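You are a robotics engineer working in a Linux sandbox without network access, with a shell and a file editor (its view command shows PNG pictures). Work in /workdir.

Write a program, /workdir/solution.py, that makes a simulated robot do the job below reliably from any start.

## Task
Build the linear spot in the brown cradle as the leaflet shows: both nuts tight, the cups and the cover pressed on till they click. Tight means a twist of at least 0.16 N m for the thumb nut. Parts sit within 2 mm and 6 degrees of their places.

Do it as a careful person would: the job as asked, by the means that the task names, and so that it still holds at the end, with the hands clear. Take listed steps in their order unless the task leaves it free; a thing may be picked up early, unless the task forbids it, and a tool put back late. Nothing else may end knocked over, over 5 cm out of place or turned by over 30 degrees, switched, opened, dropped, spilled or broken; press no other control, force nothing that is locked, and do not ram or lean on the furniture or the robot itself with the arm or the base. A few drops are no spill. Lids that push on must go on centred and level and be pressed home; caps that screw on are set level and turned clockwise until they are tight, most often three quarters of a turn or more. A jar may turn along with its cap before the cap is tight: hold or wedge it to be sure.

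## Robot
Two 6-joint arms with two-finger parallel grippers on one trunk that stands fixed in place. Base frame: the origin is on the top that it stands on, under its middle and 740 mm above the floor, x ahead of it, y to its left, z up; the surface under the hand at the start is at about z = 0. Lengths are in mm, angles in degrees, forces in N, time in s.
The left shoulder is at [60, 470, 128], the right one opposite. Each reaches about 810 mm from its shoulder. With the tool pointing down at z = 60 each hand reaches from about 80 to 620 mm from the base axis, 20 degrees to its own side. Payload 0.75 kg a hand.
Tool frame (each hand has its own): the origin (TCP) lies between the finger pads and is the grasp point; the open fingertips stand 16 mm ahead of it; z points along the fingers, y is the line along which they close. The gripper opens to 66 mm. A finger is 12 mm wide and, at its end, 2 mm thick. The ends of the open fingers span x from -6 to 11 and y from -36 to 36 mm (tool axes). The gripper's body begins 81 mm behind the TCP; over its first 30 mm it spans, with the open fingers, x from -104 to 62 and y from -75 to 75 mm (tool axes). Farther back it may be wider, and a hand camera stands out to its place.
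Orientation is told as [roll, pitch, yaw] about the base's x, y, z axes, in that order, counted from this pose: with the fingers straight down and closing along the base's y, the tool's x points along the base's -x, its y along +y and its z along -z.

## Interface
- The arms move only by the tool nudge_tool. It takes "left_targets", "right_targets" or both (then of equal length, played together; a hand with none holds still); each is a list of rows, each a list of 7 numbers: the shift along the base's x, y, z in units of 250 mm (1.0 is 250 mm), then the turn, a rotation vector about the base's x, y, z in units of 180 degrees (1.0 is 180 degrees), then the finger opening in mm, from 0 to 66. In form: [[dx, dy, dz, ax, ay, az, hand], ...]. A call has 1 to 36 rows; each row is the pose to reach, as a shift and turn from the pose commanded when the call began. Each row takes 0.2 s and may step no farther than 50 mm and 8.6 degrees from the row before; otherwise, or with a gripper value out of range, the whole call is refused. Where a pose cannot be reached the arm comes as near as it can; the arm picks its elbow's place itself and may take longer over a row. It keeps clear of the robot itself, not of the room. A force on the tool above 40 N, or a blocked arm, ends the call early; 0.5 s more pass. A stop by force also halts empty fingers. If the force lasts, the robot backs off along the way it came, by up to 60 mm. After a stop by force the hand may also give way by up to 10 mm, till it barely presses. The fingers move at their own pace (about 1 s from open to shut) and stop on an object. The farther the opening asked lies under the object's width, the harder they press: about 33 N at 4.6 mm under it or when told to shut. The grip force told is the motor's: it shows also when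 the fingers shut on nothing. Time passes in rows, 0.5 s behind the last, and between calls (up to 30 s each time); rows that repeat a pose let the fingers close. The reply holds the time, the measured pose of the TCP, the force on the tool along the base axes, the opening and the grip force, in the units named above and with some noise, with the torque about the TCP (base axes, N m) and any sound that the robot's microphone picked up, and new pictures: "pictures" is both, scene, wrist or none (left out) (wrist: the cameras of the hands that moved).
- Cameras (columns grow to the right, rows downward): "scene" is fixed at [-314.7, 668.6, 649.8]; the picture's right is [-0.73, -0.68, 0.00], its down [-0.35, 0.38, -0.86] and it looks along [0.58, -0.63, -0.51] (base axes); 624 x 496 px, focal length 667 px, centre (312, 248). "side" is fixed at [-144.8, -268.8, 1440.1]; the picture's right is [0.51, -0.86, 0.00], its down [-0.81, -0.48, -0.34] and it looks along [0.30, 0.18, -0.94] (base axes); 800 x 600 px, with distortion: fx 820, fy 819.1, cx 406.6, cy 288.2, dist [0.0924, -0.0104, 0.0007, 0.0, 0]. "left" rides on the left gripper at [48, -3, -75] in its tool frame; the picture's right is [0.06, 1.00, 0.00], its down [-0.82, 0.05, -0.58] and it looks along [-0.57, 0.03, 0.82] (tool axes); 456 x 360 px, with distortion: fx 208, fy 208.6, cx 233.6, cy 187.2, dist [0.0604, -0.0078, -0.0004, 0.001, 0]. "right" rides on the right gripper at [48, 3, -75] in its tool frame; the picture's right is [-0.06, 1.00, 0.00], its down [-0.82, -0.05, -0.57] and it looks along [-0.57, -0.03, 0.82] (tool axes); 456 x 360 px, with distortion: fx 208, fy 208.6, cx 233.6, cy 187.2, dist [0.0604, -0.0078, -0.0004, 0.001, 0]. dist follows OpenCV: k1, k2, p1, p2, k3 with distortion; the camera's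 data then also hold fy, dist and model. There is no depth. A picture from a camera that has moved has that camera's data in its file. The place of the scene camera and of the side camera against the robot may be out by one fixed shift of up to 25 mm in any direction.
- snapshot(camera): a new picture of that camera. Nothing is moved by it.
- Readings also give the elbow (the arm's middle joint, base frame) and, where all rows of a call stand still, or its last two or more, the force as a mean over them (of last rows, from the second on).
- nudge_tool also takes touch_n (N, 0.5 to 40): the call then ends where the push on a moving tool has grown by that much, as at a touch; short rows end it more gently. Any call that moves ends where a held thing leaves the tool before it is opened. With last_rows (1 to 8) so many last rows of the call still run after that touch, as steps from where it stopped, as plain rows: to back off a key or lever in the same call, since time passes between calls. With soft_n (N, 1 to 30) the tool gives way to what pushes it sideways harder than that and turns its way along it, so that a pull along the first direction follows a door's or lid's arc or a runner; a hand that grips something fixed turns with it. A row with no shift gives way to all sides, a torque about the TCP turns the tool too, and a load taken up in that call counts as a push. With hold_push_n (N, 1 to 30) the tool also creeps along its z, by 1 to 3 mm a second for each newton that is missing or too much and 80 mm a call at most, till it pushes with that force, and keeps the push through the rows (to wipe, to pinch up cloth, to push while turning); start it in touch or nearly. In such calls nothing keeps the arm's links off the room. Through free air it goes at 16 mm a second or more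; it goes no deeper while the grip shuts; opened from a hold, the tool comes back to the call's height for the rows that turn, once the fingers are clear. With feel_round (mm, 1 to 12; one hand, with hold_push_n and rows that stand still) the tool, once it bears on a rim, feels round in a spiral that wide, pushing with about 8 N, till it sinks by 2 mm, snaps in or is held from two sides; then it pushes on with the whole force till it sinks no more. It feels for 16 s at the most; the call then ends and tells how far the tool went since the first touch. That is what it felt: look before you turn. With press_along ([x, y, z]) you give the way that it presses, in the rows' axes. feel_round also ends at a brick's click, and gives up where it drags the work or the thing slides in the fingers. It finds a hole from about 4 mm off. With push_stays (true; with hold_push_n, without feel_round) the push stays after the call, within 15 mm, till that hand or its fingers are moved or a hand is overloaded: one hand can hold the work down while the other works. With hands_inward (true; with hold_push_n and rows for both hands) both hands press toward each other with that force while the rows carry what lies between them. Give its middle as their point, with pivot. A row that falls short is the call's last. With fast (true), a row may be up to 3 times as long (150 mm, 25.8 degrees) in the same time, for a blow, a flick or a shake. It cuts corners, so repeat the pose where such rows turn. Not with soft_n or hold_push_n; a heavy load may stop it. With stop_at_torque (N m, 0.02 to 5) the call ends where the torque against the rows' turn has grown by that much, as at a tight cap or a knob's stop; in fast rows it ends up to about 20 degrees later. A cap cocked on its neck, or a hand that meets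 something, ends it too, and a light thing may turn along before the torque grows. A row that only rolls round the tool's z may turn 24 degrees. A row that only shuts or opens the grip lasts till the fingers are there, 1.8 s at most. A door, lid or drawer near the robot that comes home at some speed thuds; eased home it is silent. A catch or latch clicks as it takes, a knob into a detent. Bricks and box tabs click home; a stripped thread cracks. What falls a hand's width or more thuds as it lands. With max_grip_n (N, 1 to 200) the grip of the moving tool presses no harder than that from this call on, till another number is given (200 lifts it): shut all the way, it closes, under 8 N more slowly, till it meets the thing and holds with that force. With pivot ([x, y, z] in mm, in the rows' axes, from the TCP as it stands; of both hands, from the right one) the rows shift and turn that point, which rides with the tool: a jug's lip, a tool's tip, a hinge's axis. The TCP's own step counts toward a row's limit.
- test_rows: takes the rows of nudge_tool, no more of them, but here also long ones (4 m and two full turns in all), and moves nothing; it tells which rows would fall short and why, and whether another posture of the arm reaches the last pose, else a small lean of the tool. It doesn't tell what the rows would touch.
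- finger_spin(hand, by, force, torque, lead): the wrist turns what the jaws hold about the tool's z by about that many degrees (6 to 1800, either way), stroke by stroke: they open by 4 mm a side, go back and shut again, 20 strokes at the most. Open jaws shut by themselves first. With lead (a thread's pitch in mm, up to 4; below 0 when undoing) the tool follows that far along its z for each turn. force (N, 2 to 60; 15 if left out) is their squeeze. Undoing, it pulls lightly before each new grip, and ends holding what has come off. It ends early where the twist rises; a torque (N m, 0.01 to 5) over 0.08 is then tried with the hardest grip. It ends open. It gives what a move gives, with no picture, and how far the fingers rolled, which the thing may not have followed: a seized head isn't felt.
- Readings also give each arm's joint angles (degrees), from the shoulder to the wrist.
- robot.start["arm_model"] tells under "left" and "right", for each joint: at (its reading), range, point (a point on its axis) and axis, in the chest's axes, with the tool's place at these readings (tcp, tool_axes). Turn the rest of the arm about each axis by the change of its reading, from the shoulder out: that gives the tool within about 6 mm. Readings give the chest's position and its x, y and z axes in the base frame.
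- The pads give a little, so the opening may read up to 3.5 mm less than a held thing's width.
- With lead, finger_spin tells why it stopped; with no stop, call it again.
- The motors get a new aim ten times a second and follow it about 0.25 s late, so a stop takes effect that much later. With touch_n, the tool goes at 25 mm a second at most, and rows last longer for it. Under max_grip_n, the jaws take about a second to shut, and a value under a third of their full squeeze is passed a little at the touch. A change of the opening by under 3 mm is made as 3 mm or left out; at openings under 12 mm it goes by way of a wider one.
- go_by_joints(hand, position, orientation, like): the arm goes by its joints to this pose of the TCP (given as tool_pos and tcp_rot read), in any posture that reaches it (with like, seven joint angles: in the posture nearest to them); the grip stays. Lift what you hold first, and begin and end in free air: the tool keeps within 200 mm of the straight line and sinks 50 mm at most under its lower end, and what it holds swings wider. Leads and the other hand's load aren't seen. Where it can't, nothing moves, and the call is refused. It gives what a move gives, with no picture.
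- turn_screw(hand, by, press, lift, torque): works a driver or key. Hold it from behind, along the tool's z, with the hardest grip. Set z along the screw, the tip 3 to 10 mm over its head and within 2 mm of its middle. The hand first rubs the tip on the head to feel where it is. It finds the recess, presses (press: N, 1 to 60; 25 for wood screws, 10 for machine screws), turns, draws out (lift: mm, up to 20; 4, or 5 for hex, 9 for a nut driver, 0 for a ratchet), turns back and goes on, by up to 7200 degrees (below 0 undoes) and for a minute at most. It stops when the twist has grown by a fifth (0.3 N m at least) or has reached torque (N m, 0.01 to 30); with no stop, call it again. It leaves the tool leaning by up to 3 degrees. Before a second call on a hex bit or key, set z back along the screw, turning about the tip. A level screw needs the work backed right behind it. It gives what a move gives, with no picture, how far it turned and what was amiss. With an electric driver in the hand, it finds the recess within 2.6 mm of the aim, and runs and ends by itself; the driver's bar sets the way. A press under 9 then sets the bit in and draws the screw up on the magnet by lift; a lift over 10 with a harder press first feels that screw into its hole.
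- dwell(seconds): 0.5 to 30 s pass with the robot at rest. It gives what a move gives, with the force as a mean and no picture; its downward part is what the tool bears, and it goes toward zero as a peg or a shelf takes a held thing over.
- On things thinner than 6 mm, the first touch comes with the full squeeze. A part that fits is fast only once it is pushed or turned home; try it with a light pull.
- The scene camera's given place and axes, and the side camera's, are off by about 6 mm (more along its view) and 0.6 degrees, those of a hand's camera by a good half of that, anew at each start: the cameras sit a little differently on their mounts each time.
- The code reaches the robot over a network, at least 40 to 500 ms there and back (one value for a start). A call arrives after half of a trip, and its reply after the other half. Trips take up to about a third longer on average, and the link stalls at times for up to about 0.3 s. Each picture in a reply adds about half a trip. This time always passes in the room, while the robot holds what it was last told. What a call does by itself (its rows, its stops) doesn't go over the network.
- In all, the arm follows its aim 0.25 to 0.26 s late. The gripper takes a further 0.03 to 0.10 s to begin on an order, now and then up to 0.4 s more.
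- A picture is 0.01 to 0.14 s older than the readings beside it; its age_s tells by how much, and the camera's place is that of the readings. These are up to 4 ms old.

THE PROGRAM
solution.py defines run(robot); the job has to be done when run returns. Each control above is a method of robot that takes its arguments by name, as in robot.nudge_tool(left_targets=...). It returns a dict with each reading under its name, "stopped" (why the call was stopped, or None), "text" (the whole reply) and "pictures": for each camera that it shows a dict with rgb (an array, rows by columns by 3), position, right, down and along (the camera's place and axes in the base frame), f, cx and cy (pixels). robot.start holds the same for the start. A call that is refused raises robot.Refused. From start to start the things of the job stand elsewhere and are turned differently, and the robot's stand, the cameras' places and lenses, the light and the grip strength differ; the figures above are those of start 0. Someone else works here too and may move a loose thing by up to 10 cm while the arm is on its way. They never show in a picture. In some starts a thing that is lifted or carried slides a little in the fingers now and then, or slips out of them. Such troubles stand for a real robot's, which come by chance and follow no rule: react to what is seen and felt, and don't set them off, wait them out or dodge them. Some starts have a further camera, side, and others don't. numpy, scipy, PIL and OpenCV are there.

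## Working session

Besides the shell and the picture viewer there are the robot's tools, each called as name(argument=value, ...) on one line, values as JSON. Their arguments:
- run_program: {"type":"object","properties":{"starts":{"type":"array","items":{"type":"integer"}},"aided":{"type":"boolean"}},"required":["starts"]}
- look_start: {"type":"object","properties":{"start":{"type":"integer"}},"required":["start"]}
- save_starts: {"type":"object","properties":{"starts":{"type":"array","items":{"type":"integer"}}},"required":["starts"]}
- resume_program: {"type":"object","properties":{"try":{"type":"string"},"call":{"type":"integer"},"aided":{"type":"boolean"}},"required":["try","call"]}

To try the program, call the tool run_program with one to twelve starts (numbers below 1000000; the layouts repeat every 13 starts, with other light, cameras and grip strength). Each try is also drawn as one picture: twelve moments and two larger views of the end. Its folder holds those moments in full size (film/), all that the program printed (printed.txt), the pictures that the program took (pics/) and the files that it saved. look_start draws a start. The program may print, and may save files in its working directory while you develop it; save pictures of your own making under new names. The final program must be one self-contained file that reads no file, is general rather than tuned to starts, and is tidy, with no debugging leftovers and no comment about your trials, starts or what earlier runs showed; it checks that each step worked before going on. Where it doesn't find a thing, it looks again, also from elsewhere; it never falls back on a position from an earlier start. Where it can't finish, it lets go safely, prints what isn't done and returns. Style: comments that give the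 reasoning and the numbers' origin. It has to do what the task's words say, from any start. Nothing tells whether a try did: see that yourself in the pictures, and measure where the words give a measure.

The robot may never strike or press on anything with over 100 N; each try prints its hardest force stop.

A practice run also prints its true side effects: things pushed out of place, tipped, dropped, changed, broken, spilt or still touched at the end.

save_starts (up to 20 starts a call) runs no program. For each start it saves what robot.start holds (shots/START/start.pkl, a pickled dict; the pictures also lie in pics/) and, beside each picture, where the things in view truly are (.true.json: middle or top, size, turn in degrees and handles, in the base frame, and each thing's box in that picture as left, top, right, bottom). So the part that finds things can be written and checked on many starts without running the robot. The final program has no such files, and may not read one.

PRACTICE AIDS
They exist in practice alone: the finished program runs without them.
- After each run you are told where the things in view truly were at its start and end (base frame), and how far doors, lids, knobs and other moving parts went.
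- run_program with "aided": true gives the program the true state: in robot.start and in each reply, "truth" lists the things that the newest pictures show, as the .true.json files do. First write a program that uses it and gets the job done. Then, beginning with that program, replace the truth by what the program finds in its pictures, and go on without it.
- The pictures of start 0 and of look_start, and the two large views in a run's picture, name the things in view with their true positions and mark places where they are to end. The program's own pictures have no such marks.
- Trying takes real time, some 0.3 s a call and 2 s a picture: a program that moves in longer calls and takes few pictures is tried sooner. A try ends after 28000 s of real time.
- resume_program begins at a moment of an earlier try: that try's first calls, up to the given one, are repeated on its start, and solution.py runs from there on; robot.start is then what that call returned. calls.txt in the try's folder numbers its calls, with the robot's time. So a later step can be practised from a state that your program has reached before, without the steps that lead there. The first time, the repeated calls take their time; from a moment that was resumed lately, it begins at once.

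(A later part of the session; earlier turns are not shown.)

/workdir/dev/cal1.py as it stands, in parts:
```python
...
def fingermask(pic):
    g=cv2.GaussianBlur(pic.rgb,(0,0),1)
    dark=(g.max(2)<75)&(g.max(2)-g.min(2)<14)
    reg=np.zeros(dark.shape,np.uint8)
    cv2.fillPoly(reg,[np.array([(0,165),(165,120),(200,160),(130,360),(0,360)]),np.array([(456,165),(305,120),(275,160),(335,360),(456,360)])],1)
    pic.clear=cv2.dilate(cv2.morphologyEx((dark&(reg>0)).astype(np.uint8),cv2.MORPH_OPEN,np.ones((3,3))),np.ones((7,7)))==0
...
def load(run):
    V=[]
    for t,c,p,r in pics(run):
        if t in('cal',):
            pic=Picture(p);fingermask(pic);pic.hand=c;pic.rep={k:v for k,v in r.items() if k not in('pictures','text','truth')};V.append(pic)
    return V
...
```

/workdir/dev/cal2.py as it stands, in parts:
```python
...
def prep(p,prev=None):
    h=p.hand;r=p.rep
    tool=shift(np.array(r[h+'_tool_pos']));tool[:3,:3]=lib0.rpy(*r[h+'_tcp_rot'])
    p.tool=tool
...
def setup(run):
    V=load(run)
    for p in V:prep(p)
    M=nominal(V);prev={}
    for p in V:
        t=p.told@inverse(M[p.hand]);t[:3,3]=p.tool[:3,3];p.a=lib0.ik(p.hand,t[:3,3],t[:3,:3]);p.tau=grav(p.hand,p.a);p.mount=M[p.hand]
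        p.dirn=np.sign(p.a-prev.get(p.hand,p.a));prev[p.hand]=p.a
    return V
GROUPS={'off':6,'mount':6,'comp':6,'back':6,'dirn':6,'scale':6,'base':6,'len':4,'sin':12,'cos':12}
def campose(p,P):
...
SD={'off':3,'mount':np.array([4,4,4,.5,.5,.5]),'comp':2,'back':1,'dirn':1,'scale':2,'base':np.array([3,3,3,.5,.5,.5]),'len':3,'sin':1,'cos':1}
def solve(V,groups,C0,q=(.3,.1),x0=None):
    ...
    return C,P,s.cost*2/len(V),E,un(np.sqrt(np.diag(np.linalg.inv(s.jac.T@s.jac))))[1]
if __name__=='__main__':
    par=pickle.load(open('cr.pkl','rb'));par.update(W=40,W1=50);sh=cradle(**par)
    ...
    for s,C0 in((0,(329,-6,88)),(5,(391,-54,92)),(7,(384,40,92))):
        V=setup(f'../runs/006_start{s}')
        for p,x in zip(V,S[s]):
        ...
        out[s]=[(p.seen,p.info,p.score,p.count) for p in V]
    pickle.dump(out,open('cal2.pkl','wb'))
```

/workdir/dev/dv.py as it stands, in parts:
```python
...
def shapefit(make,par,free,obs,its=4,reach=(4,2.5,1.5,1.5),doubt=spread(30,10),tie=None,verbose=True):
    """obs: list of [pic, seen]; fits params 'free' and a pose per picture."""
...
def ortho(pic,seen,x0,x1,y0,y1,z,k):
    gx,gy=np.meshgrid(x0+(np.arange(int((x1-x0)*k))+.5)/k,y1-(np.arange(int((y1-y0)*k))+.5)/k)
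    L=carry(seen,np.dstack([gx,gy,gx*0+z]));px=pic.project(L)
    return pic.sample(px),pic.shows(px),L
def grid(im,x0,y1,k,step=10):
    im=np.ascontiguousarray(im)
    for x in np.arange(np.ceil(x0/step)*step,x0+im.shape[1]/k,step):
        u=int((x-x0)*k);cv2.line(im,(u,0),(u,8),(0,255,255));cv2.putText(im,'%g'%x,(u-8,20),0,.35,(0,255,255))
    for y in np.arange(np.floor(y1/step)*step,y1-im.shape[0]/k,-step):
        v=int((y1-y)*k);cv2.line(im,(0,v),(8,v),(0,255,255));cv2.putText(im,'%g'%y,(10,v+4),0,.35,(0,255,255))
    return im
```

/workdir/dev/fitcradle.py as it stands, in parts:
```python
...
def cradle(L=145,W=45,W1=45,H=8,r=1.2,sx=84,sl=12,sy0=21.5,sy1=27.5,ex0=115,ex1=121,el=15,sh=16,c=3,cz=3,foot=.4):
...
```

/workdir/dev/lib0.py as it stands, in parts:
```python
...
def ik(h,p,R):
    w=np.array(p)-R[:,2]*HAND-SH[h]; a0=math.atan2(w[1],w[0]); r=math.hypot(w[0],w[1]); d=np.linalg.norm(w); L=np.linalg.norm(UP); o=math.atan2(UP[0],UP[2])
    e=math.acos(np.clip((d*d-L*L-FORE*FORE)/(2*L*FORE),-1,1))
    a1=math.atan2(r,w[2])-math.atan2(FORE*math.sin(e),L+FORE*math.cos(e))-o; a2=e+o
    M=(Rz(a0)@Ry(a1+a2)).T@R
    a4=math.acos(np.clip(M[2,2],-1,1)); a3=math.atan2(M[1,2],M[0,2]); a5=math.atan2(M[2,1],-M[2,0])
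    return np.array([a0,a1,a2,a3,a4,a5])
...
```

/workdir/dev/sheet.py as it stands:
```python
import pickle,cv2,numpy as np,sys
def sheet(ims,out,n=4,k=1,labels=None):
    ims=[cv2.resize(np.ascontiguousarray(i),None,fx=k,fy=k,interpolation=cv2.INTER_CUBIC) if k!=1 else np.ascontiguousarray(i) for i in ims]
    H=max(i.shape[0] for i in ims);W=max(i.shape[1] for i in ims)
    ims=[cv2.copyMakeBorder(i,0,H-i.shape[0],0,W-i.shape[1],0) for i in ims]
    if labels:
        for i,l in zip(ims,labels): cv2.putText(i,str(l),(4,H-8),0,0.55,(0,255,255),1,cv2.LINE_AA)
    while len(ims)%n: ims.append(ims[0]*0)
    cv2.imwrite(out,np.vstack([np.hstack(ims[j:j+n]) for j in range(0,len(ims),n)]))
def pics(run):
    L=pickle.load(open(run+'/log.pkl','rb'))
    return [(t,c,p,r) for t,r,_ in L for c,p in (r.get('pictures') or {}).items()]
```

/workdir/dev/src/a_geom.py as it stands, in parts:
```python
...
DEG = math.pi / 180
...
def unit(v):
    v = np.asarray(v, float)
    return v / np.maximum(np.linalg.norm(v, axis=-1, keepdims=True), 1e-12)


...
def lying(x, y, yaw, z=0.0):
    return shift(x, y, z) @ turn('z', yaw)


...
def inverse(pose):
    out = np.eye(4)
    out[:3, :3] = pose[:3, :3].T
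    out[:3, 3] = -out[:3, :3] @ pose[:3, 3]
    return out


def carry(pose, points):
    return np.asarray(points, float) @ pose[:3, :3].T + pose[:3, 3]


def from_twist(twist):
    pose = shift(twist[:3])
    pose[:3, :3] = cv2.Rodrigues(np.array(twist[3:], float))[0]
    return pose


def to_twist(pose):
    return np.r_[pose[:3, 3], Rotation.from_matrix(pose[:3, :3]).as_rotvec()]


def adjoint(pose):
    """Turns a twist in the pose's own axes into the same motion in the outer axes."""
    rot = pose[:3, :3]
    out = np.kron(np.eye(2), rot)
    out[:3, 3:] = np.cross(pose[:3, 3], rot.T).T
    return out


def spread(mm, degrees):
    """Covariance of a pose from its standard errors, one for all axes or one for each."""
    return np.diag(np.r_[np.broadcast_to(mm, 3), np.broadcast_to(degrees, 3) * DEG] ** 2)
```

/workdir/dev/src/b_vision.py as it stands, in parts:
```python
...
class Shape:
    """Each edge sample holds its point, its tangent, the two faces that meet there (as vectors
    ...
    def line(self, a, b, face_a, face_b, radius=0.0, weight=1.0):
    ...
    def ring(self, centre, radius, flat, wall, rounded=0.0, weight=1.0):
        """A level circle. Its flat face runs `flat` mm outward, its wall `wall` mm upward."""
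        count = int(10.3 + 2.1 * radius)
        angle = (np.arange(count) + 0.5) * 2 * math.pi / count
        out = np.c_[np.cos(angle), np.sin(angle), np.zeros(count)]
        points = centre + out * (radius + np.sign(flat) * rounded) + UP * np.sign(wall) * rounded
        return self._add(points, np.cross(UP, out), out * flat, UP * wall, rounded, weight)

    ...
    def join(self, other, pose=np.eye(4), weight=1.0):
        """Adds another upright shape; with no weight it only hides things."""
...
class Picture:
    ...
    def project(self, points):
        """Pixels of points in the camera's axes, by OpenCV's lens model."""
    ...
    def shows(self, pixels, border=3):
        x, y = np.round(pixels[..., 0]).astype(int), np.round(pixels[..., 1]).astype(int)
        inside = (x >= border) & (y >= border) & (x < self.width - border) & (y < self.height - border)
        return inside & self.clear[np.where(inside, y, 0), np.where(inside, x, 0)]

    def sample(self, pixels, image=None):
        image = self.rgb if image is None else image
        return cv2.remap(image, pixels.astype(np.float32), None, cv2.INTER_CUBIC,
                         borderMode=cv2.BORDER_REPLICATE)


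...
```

View /workdir/dev/v/a.png

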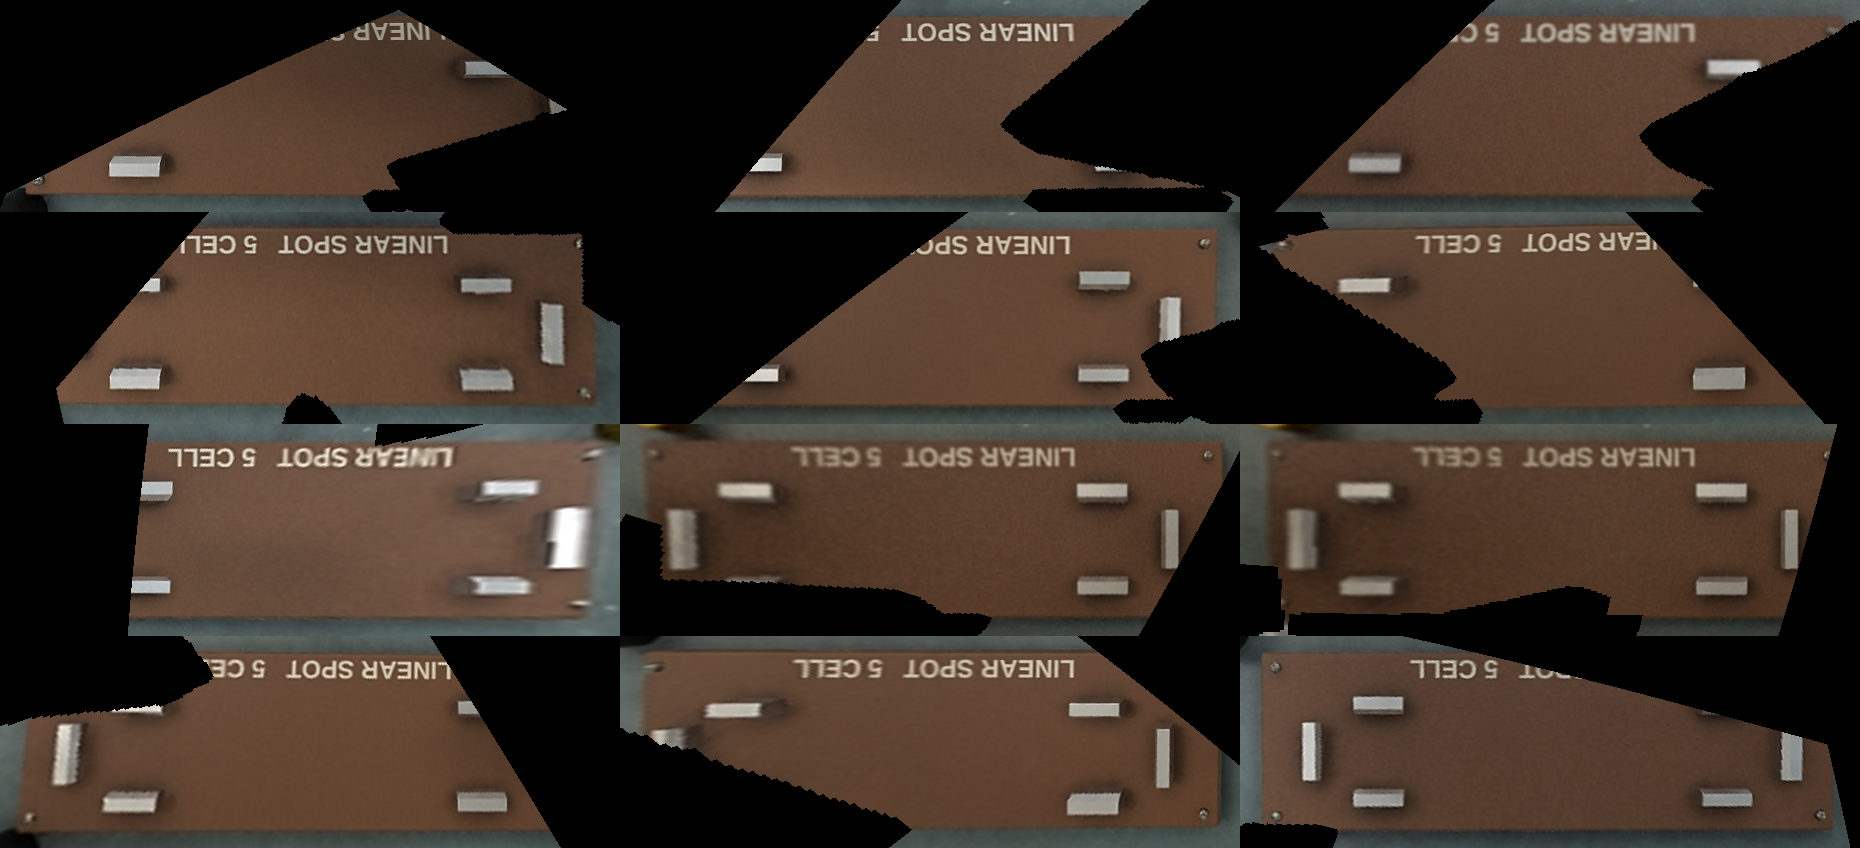

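```bash
cd /workdir/dev; cat > ba.py <<'E'
from cal2 import *
def back(p,px,z,pose):
    n=cv2.undistortPoints(px.reshape(-1,1,2).astype(np.float64),np.array([[p.focal[0],0,p.centre[0]],[0,p.focal[1],p.centre[1]],[0,0,1]]),p.dist).reshape(-1,2)
    d=np.c_[n,np.ones(len(n))]@pose[:3,:3].T
    return pose[:3,3]+d*((z-pose[2,3])/d[:,2:3])
def features(V,C,H):
    F=[];Ci=inverse(C)
    cand=[]
    for i,p in enumerate(V):
        p.g=p.rgb.mean(2);g=p.g
        dog=cv2.GaussianBlur(g,(0,0),1.)-cv2.GaussianBlur(g,(0,0),3)
        s=cv2.GaussianBlur(p.rgb,(0,0),1.5)+3;hp=cv2.GaussianBlur(g,(0,0),2.5)
        grad=np.hypot(cv2.Sobel(hp,-1,1,0),cv2.Sobel(hp,-1,0,1))/8
        tab=cv2.erode(((s[...,0]/s[...,1]<1.02)&(s[...,2]/s[...,1]>.88)&(grad<3)&p.clear&(s[...,1]>55)).astype(np.uint8),np.ones((19,19)))>0
        e=cv2.cornerMinEigenVal(dog,5)
        pk=(e==cv2.dilate(e,np.ones((9,9))))
        y,x=np.nonzero(pk&(e>.25)&p.clear);px=np.c_[x,y].astype(float)
        X=back(p,px,0,p.pose);XH=back(p,px,H,p.pose);l=carry(Ci,XH)
        for k in range(len(px)):
            if not(12<x[k]<444 and 12<y[k]<348):continue
            d=np.linalg.norm(X[k]-p.pose[:3,3]);q=abs(p.pose[2,3])/d**2
            if abs(l[k,0])<72 and 37<l[k,1]<46: cand.append((q,i,XH[k],1))
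            elif tab[y[k],x[k]] and 0<X[k,0]<540 and abs(X[k,1])<500 and d<330 and (p.pose[:3,:3].T@(X[k]-p.pose[:3,3]))[2]>0 and (abs(l[k,0])>160 or abs(l[k,1]-5)>60): cand.append((q,i,X[k],0))
    for q,i,X,t in sorted(cand,key=lambda c:-c[0]):
        if all(np.linalg.norm(X-f[1])>(7 if t else 12) for f in F):F.append([i,X,t,V[i].project(carry(inverse(V[i].pose),X))])
    return F
def matches(V,F,R):
    obs=[];off=np.dstack(np.meshgrid(np.arange(-6,7.),np.arange(-6,7.)))
    for n,(i,X,t,uv0) in enumerate(F):
        ref=V[i];X=back(ref,uv0,X[2],ref.pose)[0];mine=[]
        for j,p in enumerate(V):
            if j==i:continue
            uv=p.project(carry(inverse(p.pose),X));d=np.linalg.norm(X-p.pose[:3,3])
            if d>380 or not p.shows(uv+np.array([(0,0),(9,9),(-9,9),(9,-9),(-9,-9)]),8).all():continue
            c=np.round(uv).astype(int)
            T=0
            for o in((-.3,-.3),(.3,.3),(-.3,.3),(.3,-.3)):
                T=T+ref.sample(ref.project(carry(inverse(ref.pose),back(p,uv+off+o,X[2],p.pose))).reshape(13,13,2),ref.g)/4
            T=cv2.GaussianBlur(T,(0,0),.7);I=cv2.GaussianBlur(p.g,(0,0),.7)[max(0,c[1]-6-R):c[1]+7+R,max(0,c[0]-6-R):c[0]+7+R]
            if I.shape!=(13+2*R,13+2*R):continue
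            m=cv2.matchTemplate(I,T.astype(np.float32),cv2.TM_CCOEFF_NORMED);y,x=np.unravel_index(m.argmax(),m.shape)
            if m[y,x]<.8 or min(x,y)==0 or max(x,y)==2*R:continue
            gx,gy=(m[y,x+1]-m[y,x-1])/2,(m[y+1,x]-m[y-1,x])/2
            Hs=-np.array([[m[y,x+1]+m[y,x-1]-2*m[y,x],0],[0,m[y+1,x]+m[y-1,x]-2*m[y,x]]],float);Hs[0,1]=Hs[1,0]=-(m[y+1,x+1]+m[y-1,x-1]-m[y+1,x-1]-m[y-1,x+1])/4
            if np.linalg.eigvalsh(Hs)[0]<.05:continue
            mine.append((n,j,c+(x-R,y-R)+np.linalg.solve(Hs,(gx,gy))))
        if len(mine)>=2:obs+=mine+[(n,i,uv0)]
    return obs
def bundle(V,F,obs,groups,P0,q,H,its=6,sig=.25,middle=False):
    n=sum(GROUPS[g] for g in groups);hs=('left','right')
    th={h:np.concatenate([P0[h].get(g,np.zeros(GROUPS[g])) for g in groups]) for h in hs}
    def un(x):
        o={};i=0
        for g in groups:o[g]=x[i:i+GROUPS[g]];i+=GROUPS[g]
        return o
    sd=np.concatenate([np.broadcast_to(SD[g],GROUPS[g]) for g in groups])
    nv,nf=len(V),len(F);N=2*n+6*nv+2*nf+3;X=np.array([f[1] for f in F]);tx=np.array([f[2] for f in F]);cen=np.zeros(2)
    by=[[o for o in obs if o[1]==j] for j in range(nv)]
    for it in range(its):
        A=np.zeros((N,N));b=np.zeros(N);allr=[];dev=[];cost=0
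        A[-2,-2]=A[-1,-1]=(1 if middle else 1e6)
        for k,h in enumerate(hs):
            i=np.arange(k*n,k*n+n);A[i,i]+=1/sd**2;b[i]-=th[h]/sd**2;cost+=((th[h]/sd)**2).sum()
        i=np.arange(2*n+6*nv,N-2);A[i,i]+=1e-4
        X[:,2]=tx*H
        for j,p in enumerate(V):
            iv=np.arange(2*n+6*j,2*n+6*j+6);k=hs.index(p.hand);mi=inverse(p.mount)
            K=campose(p,un(th[p.hand]))@mi;Ki=inverse(K);e=to_twist(Ki@p.pose@mi);dev.append(e)
            Jt=np.array([to_twist(Ki@campose(p,un(th[p.hand]+1e-4*d))@mi)/1e-4 for d in np.eye(n)]).T
            J=np.c_[-Jt,adjoint(p.mount)];i=np.r_[np.arange(k*n,k*n+n),iv];Wq=np.linalg.inv(spread(*q))
            A[np.ix_(i,i)]+=J.T@Wq@J;b[i]-=J.T@Wq@e;cost+=e@Wq@e
            if not by[j]:continue
            f=np.array([o[0] for o in by[j]]);uv=np.array([o[2] for o in by[j]]);L=carry(inverse(p.pose),X[f]);r=uv-p.project(L)-cen
            D=np.stack([(p.project(L+1e-3*d)-p.project(L))/1e-3 for d in np.eye(3)],-1)
            for m in range(len(f)):
                Dw=D[m]@p.pose[:3,:3].T;J=np.c_[-D[m],-np.cross(L[m],D[m]),Dw[:,:2],Dw[:,2]*tx[f[m]],np.eye(2)]
                i=np.r_[iv,2*n+6*nv+2*f[m],2*n+6*nv+2*f[m]+1,N-3,N-2,N-1];s=max(sig*2,4/2**it);w=1/(1+(r[m]@r[m])/s**2)/sig**2
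                A[np.ix_(i,i)]+=w*J.T@J;b[i]+=w*J.T@r[m];cost+=np.log1p(r[m]@r[m]/s**2)*s**2/sig**2
            allr.append(r)
        dx=np.linalg.solve(A,b)
        for k,h in enumerate(hs):th[h]=th[h]+dx[k*n:k*n+n]
        for j,p in enumerate(V):p.pose=p.pose@from_twist(dx[2*n+6*j:2*n+6*j+6])
        X[:,:2]+=dx[2*n+6*nv:N-3].reshape(-1,2);H+=dx[-3];cen+=dx[-2:]
    for f,x in zip(F,X):f[1]=x
    r=np.linalg.norm(np.vstack(allr),axis=1);dev=np.array(dev)*[1,1,1,57.3,57.3,57.3];good=np.array([len(x)>10 for x in by])
    s=np.sqrt(np.diag(np.linalg.inv(A)))
    print(groups,'obs',len(r),'med %.3f cost %.0f H %.2f'%(np.median(r),cost,H),cen,'dev',dev[good].std(0),good.sum())
    return {h:un(th[h]) for h in hs},H,dev,{h:un(s[k*n:k*n+n]) for k,h in enumerate(hs)}
if __name__=='__main__':
    S=pickle.load(open('cal2.pkl','rb'));out={}
    for s,C0 in((0,(329,-6,88)),(5,(391,-54,92)),(7,(384,40,92))):
        V=setup(f'../runs/006_start{s}')
        for p,x in zip(V,S[s]):p.seen,p.info,p.score,p.count=x
        C,P,cost,E,sd=solve([p for p in V if p.score>.8 and p.count>80],['off','mount'],C0,(1.5,.4))
        for p in V:p.pose=campose(p,P[p.hand])
        H=8
        for R in(7,4,3):
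            F=features(V,C,H);obs=matches(V,F,R)
            P,H,dev,sd=bundle(V,F,obs,['off','mount'],P,(1.5,.4),H)
        out[s]=([p.pose for p in V],F,obs,P,H,C)
    pickle.dump(out,open('ba.pkl','wb'))
E
time python3 ba.py
```

```text
['off', 'mount'] obs 4598 med 0.184 cost 5438 H 10.00 [0. 0.] dev [0.25 0.31 0.2  0.06 0.07 0.04] 72
['off', 'mount'] obs 4498 med 0.200 cost 5403 H 10.00 [0. 0.] dev [0.28 0.31 0.2  0.06 0.08 0.04] 72
['off', 'mount'] obs 4469 med 0.203 cost 5315 H 10.01 [0. 0.] dev [0.29 0.32 0.2  0.06 0.08 0.04] 72
['off', 'mount'] obs 3170 med 0.188 cost 4630 H 10.00 [0. 0.] dev [0.39 0.38 0.43 0.1  0.11 0.05] 68
['off', 'mount'] obs 3180 med 0.203 cost 4461 H 9.99 [0. 0.] dev [0.39 0.35 0.45 0.09 0.11 0.05] 69
['off', 'mount'] obs 3168 med 0.205 cost 4401 H 9.99 [0. 0.] dev [0.4  0.36 0.45 0.1  0.11 0.05] 69
['off', 'mount'] obs 1613 med 0.131 cost 1969 H 9.97 [ 0. -0.] dev [0.35 0.35 0.48 0.12 0.12 0.07] 65
['off', 'mount'] obs 1333 med 0.138 cost 1706 H 9.98 [0. 0.] dev [0.37 0.38 0.45 0.11 0.13 0.07] 63
['off', 'mount'] obs 1294 med 0.135 cost 1532 H 10.07 [-0. -0.] dev [0.34 0.38 0.43 0.12 0.14 0.08] 63
real	2m50.171s
user	2m53.125s
sys	0m0.740s
```

```bash
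cd /workdir/dev; cat > t.py <<'E'
from ba import *
import sys
B=pickle.load(open('ba.pkl','rb'))
s=int(sys.argv[1])
V=setup(f'../runs/006_start{s}');poses,F,obs,P,H,C=B[s]
for extra in ([],['comp'],['back'],['dirn'],['scale'],['base'],['len'],['sin'],['middle']):
    for p,x in zip(V,poses):p.pose=x
    mid=extra==['middle']
    if mid:extra=[]
    P2,H2,dev,sd=bundle(V,[list(f) for f in F],obs,['off','mount']+extra,P,(.15,.03),H,its=4,middle=mid)
    for g in extra or ([] if mid else ['off','mount']):
        for h in P2:print('     ',h,g,P2[h][g],'+-',sd[h][g])
E
export OMP_NUM_THREADS=1 OPENBLAS_NUM_THREADS=1; (python3 t.py 0 > o0.txt &  python3 t.py 5 > o5.txt; wait); cat o0.txt o5.txt
```

```text
['off', 'mount'] obs 4469 med 0.218 cost 5768 H 9.96 [0. 0.] dev [0.13 0.15 0.11 0.02 0.02 0.02] 72
      left off [ 1.18 -0.05 -0.18 -3.87  0.07 -2.24] +- [0.01 0.02 0.02 0.01 0.02 0.49]
      right off [ 0.07  0.15 -0.31 -1.08  1.13  1.72] +- [0.01 0.02 0.03 0.01 0.02 0.49]
      left mount [ 3.52 -2.79 -1.19  0.38 -0.1  -0.11] +- [0.08 0.44 0.09 0.01 0.28 0.4 ]
      right mount [-2.73 -1.3   5.2   0.07 -0.06  0.04] +- [0.07 0.39 0.09 0.01 0.28 0.4 ]
['off', 'mount', 'comp'] obs 4469 med 0.217 cost 5701 H 9.98 [0. 0.] dev [0.11 0.13 0.11 0.02 0.02 0.02] 72
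      left comp [-0.    0.01 -0.01  0.01 -0.01 -1.25] +- [2.   0.   0.04 0.05 0.06 0.65]
      right comp [-0.    0.02  0.06  0.3   0.15 -0.62] +- [2.   0.   0.04 0.05 0.06 0.77]
['off', 'mount', 'back'] obs 4469 med 0.217 cost 5740 H 9.97 [0. 0.] dev [0.12 0.15 0.11 0.02 0.02 0.02] 72
      left back [-0.   -0.   -0.02 -0.    0.   -0.07] +- [1.   0.95 0.95 0.01 0.01 0.03]
      right back [-0.    0.01 -0.03  0.03  0.02 -0.05] +- [1.   0.95 0.95 0.01 0.01 0.04]
['off', 'mount', 'dirn'] obs 4469 med 0.218 cost 5752 H 9.96 [0. 0.] dev [0.12 0.15 0.11 0.02 0.02 0.02] 72
      left dirn [-0.  0. -0. -0.  0. -0.] +- [0.   0.   0.01 0.01 0.01 0.01]
      right dirn [ 0.    0.   -0.   -0.01 -0.    0.02] +- [0.   0.01 0.   0.01 0.   0.01]
['off', 'mount', 'scale'] obs 4469 med 0.217 cost 5678 H 9.97 [0. 0.] dev [0.1  0.12 0.1  0.02 0.02 0.02] 72
      left scale [-0.05 -0.07 -0.11 -0.03 -0.06 -0.02] +- [0.04 0.04 0.03 0.03 0.03 0.01]
      right scale [ 0.07 -0.02 -0.1  -0.13 -0.12  0.02] +- [0.04 0.04 0.03 0.03 0.03 0.01]
['off', 'mount', 'base'] obs 4469 med 0.216 cost 5580 H 10.01 [0. 0.] dev [0.08 0.11 0.09 0.01 0.01 0.02] 72
      left base [ 0.14  1.04 -0.03 -0.21 -0.02  0.03] +- [2.79 1.93 0.21 0.04 0.03 0.49]
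      right base [ 0.04 -0.92 -0.93 -0.04  0.08  0.  ] +- [2.77 1.93 0.22 0.05 0.04 0.49]
['off', 'mount', 'len'] obs 4469 med 0.216 cost 5644 H 9.97 [0. 0.] dev [0.09 0.11 0.1  0.02 0.02 0.02] 72
      left len [-0.8  -0.77  0.34  0.01] +- [0.14 0.13 0.16 0.12]
      right len [-0.51 -0.1  -0.24  0.4 ] +- [0.13 0.15 0.19 0.14]
['off', 'mount', 'sin'] obs 4469 med 0.217 cost 5664 H 9.98 [0. 0.] dev [0.1  0.11 0.1  0.02 0.02 0.02] 72
      left sin [-0.02 -0.01 -0.17 -0.04  0.14 -0.02 -0.03  0.21  0.11  0.15  0.11  0.02] +- [0.06 0.06 0.06 0.03 0.11 0.01 0.05 0.1  0.04 0.1  0.04 0.02]
      right sin [ 0.12 -0.04 -0.07 -0.14  0.09  0.02  0.01 -0.02  0.11 -0.03  0.17 -0.02] +- [0.1  0.06 0.09 0.03 0.12 0.01 0.08 0.1  0.04 0.1  0.05 0.02]
['off', 'mount'] obs 4469 med 0.215 cost 5706 H 9.97 [0.23 0.18] dev [0.12 0.14 0.11 0.02 0.02 0.02] 72
['off', 'mount'] obs 3168 med 0.232 cost 5250 H 10.02 [-0.  0.] dev [0.19 0.16 0.17 0.03 0.03 0.03] 69
      left off [ 0.56  0.32 -0.42 -1.16  1.63  3.86] +- [0.01 0.02 0.03 0.01 0.02 0.49]
      right off [-0.29 -0.21 -0.    1.04  0.59  2.08] +- [0.01 0.02 0.03 0.01 0.02 0.49]
      left mount [ 0.24 -3.83 -2.57  0.07 -0.3  -0.02] +- [0.1  0.42 0.12 0.02 0.28 0.4 ]
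      right mount [ 2.61 -2.88 -1.26  0.19  0.39  0.4 ] +- [0.06 0.44 0.11 0.01 0.28 0.4 ]
['off', 'mount', 'comp'] obs 3168 med 0.232 cost 5155 H 10.03 [-0.  0.] dev [0.17 0.16 0.17 0.03 0.03 0.03] 69
      left comp [ 0.    0.01 -0.03  0.25  0.14 -0.18] +- [2.   0.   0.04 0.06 0.07 0.75]
      right comp [-0.    0.01 -0.18  0.35 -0.05 -0.22] +- [2.   0.   0.04 0.06 0.06 0.67]
['off', 'mount', 'back'] obs 3168 med 0.230 cost 5206 H 10.03 [-0.  0.] dev [0.18 0.15 0.18 0.03 0.03 0.03] 69
      left back [-0.    0.08 -0.04  0.03  0.01 -0.02] +- [1.   0.03 0.95 0.01 0.01 0.04]
      right back [ 0.   -0.02  0.    0.03 -0.03 -0.02] +- [1.   0.95 0.95 0.01 0.01 0.04]
['off', 'mount', 'dirn'] obs 3168 med 0.232 cost 5211 H 10.02 [-0.  0.] dev [0.18 0.15 0.17 0.03 0.03 0.03] 69
      left dirn [-0.   -0.01 -0.01 -0.01 -0.01  0.01] +- [0.   0.01 0.01 0.01 0.01 0.01]
      right dirn [ 0.   -0.01 -0.01 -0.02  0.01 -0.01] +- [0.   0.01 0.01 0.01 0.01 0.01]
['off', 'mount', 'scale'] obs 3168 med 0.233 cost 5108 H 10.04 [-0.  0.] dev [0.17 0.13 0.17 0.03 0.03 0.03] 69
      left scale [ 0.04 -0.05 -0.08 -0.1  -0.09  0.02] +- [0.05 0.05 0.04 0.03 0.03 0.01]
      right scale [ 0.2   0.13  0.02 -0.22 -0.04 -0.02] +- [0.04 0.05 0.04 0.03 0.03 0.01]
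['off', 'mount', 'base'] obs 3168 med 0.224 cost 4667 H 10.01 [0. 0.] dev [0.09 0.09 0.1  0.02 0.01 0.01] 69
      left base [ 0.1   0.76 -0.76  0.   -0.08  0.01] +- [2.86 1.97 0.26 0.06 0.04 0.49]
      right base [ 0.02 -0.84  0.26 -0.07  0.57 -0.01] +- [2.81 1.97 0.24 0.05 0.04 0.49]
['off', 'mount', 'len'] obs 3168 med 0.231 cost 5093 H 10.03 [-0.  0.] dev [0.15 0.13 0.19 0.03 0.03 0.03] 69
      left len [-0.9  -0.34  0.05  0.31] +- [0.16 0.15 0.2  0.15]
      right len [-0.3  -0.07 -1.43 -0.24] +- [0.16 0.14 0.18 0.14]
['off', 'mount', 'sin'] obs 3168 med 0.230 cost 5049 H 10.05 [-0.  0.] dev [0.15 0.14 0.17 0.03 0.03 0.02] 69
      left sin [-0.16  0.05 -0.1  -0.1   0.03  0.02  0.18  0.21  0.05  0.14  0.11  0.  ] +- [0.11 0.07 0.07 0.04 0.11 0.01 0.08 0.11 0.05 0.14 0.04 0.03]
      right sin [ 0.47  0.33 -0.36 -0.26  0.19 -0.03  0.07  0.41 -0.08  0.22  0.08 -0.01] +- [0.1  0.07 0.08 0.04 0.11 0.01 0.08 0.12 0.05 0.14 0.04 0.02]
['off', 'mount'] obs 3168 med 0.234 cost 5244 H 10.00 [-0.04  0.18] dev [0.18 0.16 0.17 0.03 0.03 0.03] 69
```

```bash
cd /workdir/dev
cat > t.py <<'E'
from ba import *
B=pickle.load(open('ba.pkl','rb'));out={}
for s in B:
    V=setup(f'../runs/006_start{s}');poses,F,obs,P,H,C=B[s]
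    for p,x in zip(V,poses):p.pose=x
    P2,H2,dev,sd=bundle(V,F,obs,['off','mount','base'],P,(.12,.02),H,its=5)
    out[s]=dict(P=P2,poses=[p.pose for p in V],C=C,mount={p.hand:p.mount for p in V})
    for h in P2:print(h,P2[h])
pickle.dump(out,open('true.pkl','wb'))
E
python3 t.py; cat > tv.py <<'E'
from cal2 import *
TRUE=pickle.load(open('true.pkl','rb'))
def truepics(run,s,tags=None):
    V=[]
    for t,c,d,r in pics(run):
        if c not in('left','right') or(tags and t not in tags):continue
        p=Picture(d);fingermask(p);p.hand=c;p.rep=r;p.tag=t;prep(p);p.mount=TRUE[s]['mount'][c]
        T=p.told@inverse(p.mount);p.a=lib0.ik(c,p.tool[:3,3],T[:3,:3]);p.pose=campose(p,TRUE[s]['P'][c]);V.append(p)
    return V
def mosaic(V,T,x0,x1,y0,y1,z,k,pw=3):
    acc=0;W=1e-9
    for p in V:
        s=inverse(p.pose)@T;im,ok,L=ortho(p,s,x0,x1,y0,y1,z,k);w=ok*(abs(unit(L)@s[:3,2])/np.linalg.norm(L,axis=2)*100)**pw
        acc=acc+im*w[...,None];W=W+w
    return (acc/W[...,None]).clip(0,255).astype(np.uint8)[...,::-1]
def fitfixed(make,par,free,V,reach=(3,2,1.5,1.5),soft=(.15,.03)):
    def mk(X,Y,YAW,**k): return Shape().join(make(**k),lying(X,Y,YAW*DEG))
    obs=[]
    for p in V:
        A=adjoint(p.pose);obs.append([p,inverse(p.pose),A@spread(*soft)@A.T])
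    par=shapefit(mk,par,free,obs,reach=reach)
    return par,mk(**par)
E
cat > t.py <<'E'
from tv import *
V=truepics('../runs/006_start0',0,['cal'])+truepics('../runs/003_start0',0,['cradle'])
def cr2(**k):
    s=cradle(**k);s.edges=s.edges[s.edges[:,13]>.35];return s
par=dict(X=332,Y=-14.5,YAW=89.4,L=145,W=40,W1=50,H=10,r=1.2,sh=16,c=2.5,cz=2.5,sx=85,ex0=115.5,ex1=121.5,sy0=20.5,sy1=26.5,sl=12,el=14)
N=[p for p in V if np.linalg.norm(p.pose[:3,3]-(332,-14,0))<300];print(len(N))
par,sh=fitfixed(cr2,par,['X','Y','YAW'],N,(5,3,2))
par,sh=fitfixed(cr2,par,['X','Y','YAW','L','W','W1','sx','sl','sy0','sy1','ex0','ex1','el','sh'],N)
C=lying(par['X'],par['Y'],par['YAW']*DEG);pickle.dump(par,open('cr.pkl','wb'))
a=grid(mosaic(N,C,-80,80,32,56,10,11),-80,56,11,5)
b=np.hstack([grid(mosaic(N,C,65,153,-45,55,z,6.66),65,55,6.66) for z in(10,13,16)])
cv2.imwrite('v/a.png',np.vstack([a[:,:b.shape[1]],b]))
E
python3 t.py
```

```text
['off', 'mount', 'base'] obs 4469 med 0.208 cost 5599 H 10.01 [0. 0.] dev [0.08 0.1  0.07 0.01 0.01 0.01] 72
left {'off': array([ 1.05,  0.22, -0.29, -3.85,  0.07, -2.29]), 'mount': array([ 3.4 , -2.97, -1.24,  0.42, -0.07, -0.08]), 'base': array([ 0.14,  1.  , -0.04, -0.22, -0.03,  0.03])}
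right {'off': array([ 0.13,  0.1 , -0.45, -1.07,  1.23,  1.79]), 'mount': array([-2.9 , -0.96,  4.74,  0.07, -0.09,  0.01]), 'base': array([ 0.05, -0.92, -0.96, -0.04,  0.08,  0.  ])}
['off', 'mount', 'base'] obs 3168 med 0.214 cost 4668 H 10.01 [0. 0.] dev [0.08 0.08 0.07 0.01 0.01 0.01] 69
left {'off': array([ 0.44,  0.37, -0.52, -1.2 ,  1.69,  3.74]), 'mount': array([ 0.25, -3.84, -3.09,  0.07, -0.32, -0.04]), 'base': array([ 0.08,  0.76, -0.76,  0.  , -0.08,  0.01])}
right {'off': array([-0.2 , -0.54, -0.07,  0.91,  0.64,  2.11]), 'mount': array([ 2.84, -2.46, -0.91,  0.08,  0.3 ,  0.32]), 'base': array([ 0.03, -0.81,  0.26, -0.07,  0.57, -0.01])}
['off', 'mount', 'base'] obs 1294 med 0.151 cost 1807 H 10.03 [0. 0.] dev [0.08 0.08 0.05 0.01 0.01 0.01] 63
left {'off': array([ 0.52, -0.07, -0.59, -1.07,  1.55,  2.01]), 'mount': array([ 3.75,  2.89, -3.8 , -0.14, -0.16, -0.1 ]), 'base': array([ 0.14, -1.13, -1.56, -0.07,  0.29,  0.01])}
right {'off': array([ 1.23,  0.11, -0.69, -3.6 ,  0.73,  5.92]), 'mount': array([ 1.39, -1.05, -4.43,  0.07,  0.22,  0.38]), 'base': array([ 0.01,  1.24, -1.18, -0.4 , -0.01,  0.03])}
50
rms 0.468 X=329.76(0.03) Y=-13.00(0.03) YAW=89.79(0.01)
rms 0.183 X=329.54(0.03) Y=-12.72(0.03) YAW=89.80(0.01) L=144.59(0.03) W=39.19(0.03) W1=49.75(0.02) sx=85.03(0.02) sl=12.06(0.02) sy0=20.46(0.02) sy1=26.55(0.02) ex0=115.47(0.03) ex1=121.55(0.03) el=14.07(0.03) sh=17.85(0.03)
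```

View /workdir/dev/v/a.png

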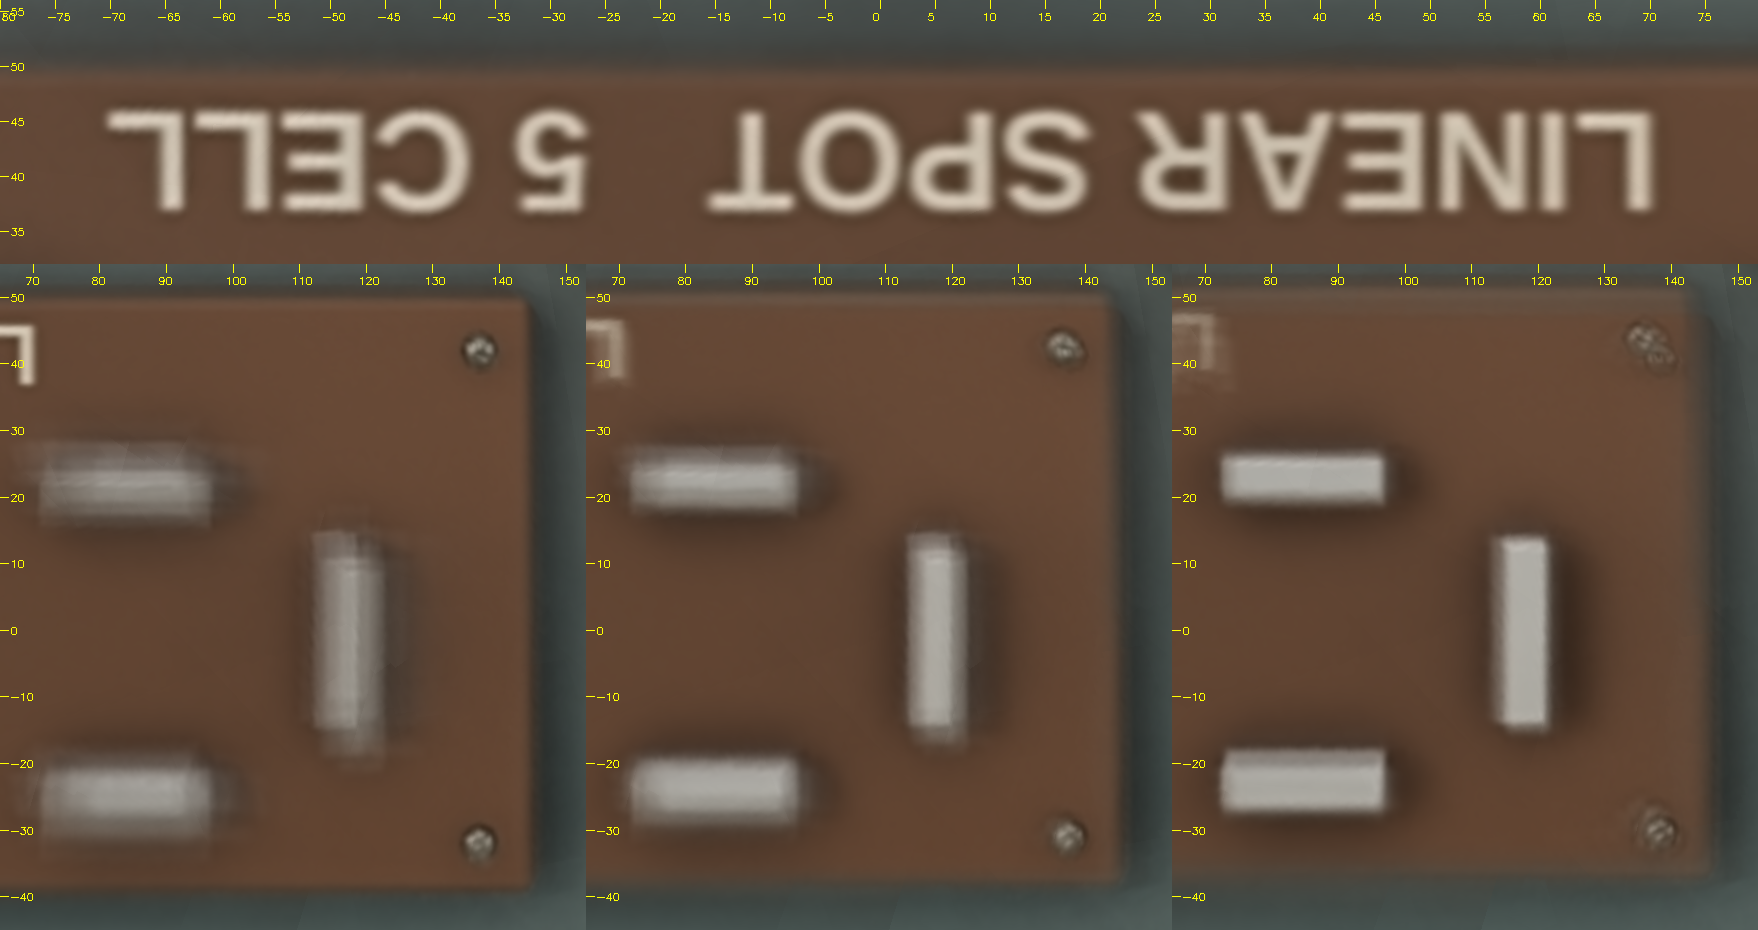

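```bash
cd /workdir/dev; cat > t.py <<'E'
from tv import *
V=truepics('../runs/006_start0',0,['cal'])+truepics('../runs/003_start0',0)
cp=pickle.load(open('cr.pkl','rb'))
ST=[69.4,61.6,57.4,52.1,48.5,30.7,9.0,-11.8,-48.2,-56.8,-64.6]
def cr3(w,y0,y1,bw,ox,oy,ro,ri,c,cz,r,**k):
    s=cradle(L=145,W=40,W1=50,H=10,r=r,sh=18,c=c,cz=cz,sx=85,ex0=115.5,ex1=121.5,sy0=20.5,sy1=26.5,sl=12,el=14);s.edges=s.edges[s.edges[:,13]>.25]
    for i in range(11):
        for sg in(1,-1):s.line((k[f's{i}']+sg*w,38,10),(k[f's{i}']+sg*w,45,10),(-sg*2*w,0,0),(sg*3,0,0))
    for a,b in((64,70),(42.5,49),(-54.3,-47.5),(-62.3,-56),(-70.2,-64)):s.line((a,y1,10),(b,y1,10),(0,-bw,0),(0,3,0))
    for a,b in((42.7,49),(-15.5,-8),(-54,-47.5),(3.5,9.5),(25,31),(-32.5,-27)):s.line((a,y0,10),(b,y0,10),(0,bw,0),(0,-3,0))
    s.ring((ox,oy,10),ro,-1.8,-9)
    return s
par=dict(X=cp['X'],Y=cp['Y'],YAW=cp['YAW'],w=.92,y0=37,y1=45.8,bw=1.5,ox=-2.9,oy=41.4,ro=4.5,ri=2.7,c=2,cz=3,r=1.5,**{f's{i}':x for i,x in enumerate(ST)})
N=[p for p in V if np.linalg.norm(p.pose[:3,3]-(332,-14,0))<230]
par,sh=fitfixed(cr3,par,['X','Y','YAW','w','y0','y1','ox','oy','ro','c','cz','r']+[f's{i}' for i in range(11)],N,(1.5,1.5,1.5))
def near(x,y,d=330):return [p for p in V if np.linalg.norm(p.pose[:3,3]-(x,y,0))<d]
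o=(-3,2)
def mo(x,y,yaw,L,W,z,k,tags): 
    T=lying(x+o[0],y+o[1],yaw*DEG);return grid(mosaic([p for p in V if p.tag in tags],T,-L,L,-W,W,z,k),-L,W,k)
ims=[mo(77,219,77,145,28,30,6,['sink']),mo(220,327,-98,145,22,4,6,['bar']),mo(362,295,-90,145,22,16,6,['strip','carrier']),mo(450,237,155,145,22,8,6,['carrier','strip']),mo(450,-320,90,145,38,38,6,['cover'])]
cv2.imwrite('v/a.png',np.vstack(ims))
E
python3 t.py
```

```text
rms 0.167 X=329.57(0.04) Y=-12.71(0.04) YAW=89.80(0.01) w=0.92(0.01) y0=36.99(0.03) y1=45.79(0.03) ox=-2.72(0.04) oy=41.38(0.04) ro=4.56(0.03) c=1.95(0.06) cz=3.10(0.09) r=2.02(0.05) s0=69.02(0.05) s1=61.19(0.04) s2=57.78(0.04) s3=51.86(0.04) s4=48.40(0.04) s5=30.49(0.04) s6=9.18(0.04) s7=-11.64(0.04) s8=-48.02(0.05) s9=-56.53(0.05) s10=-64.35(0.05)
```

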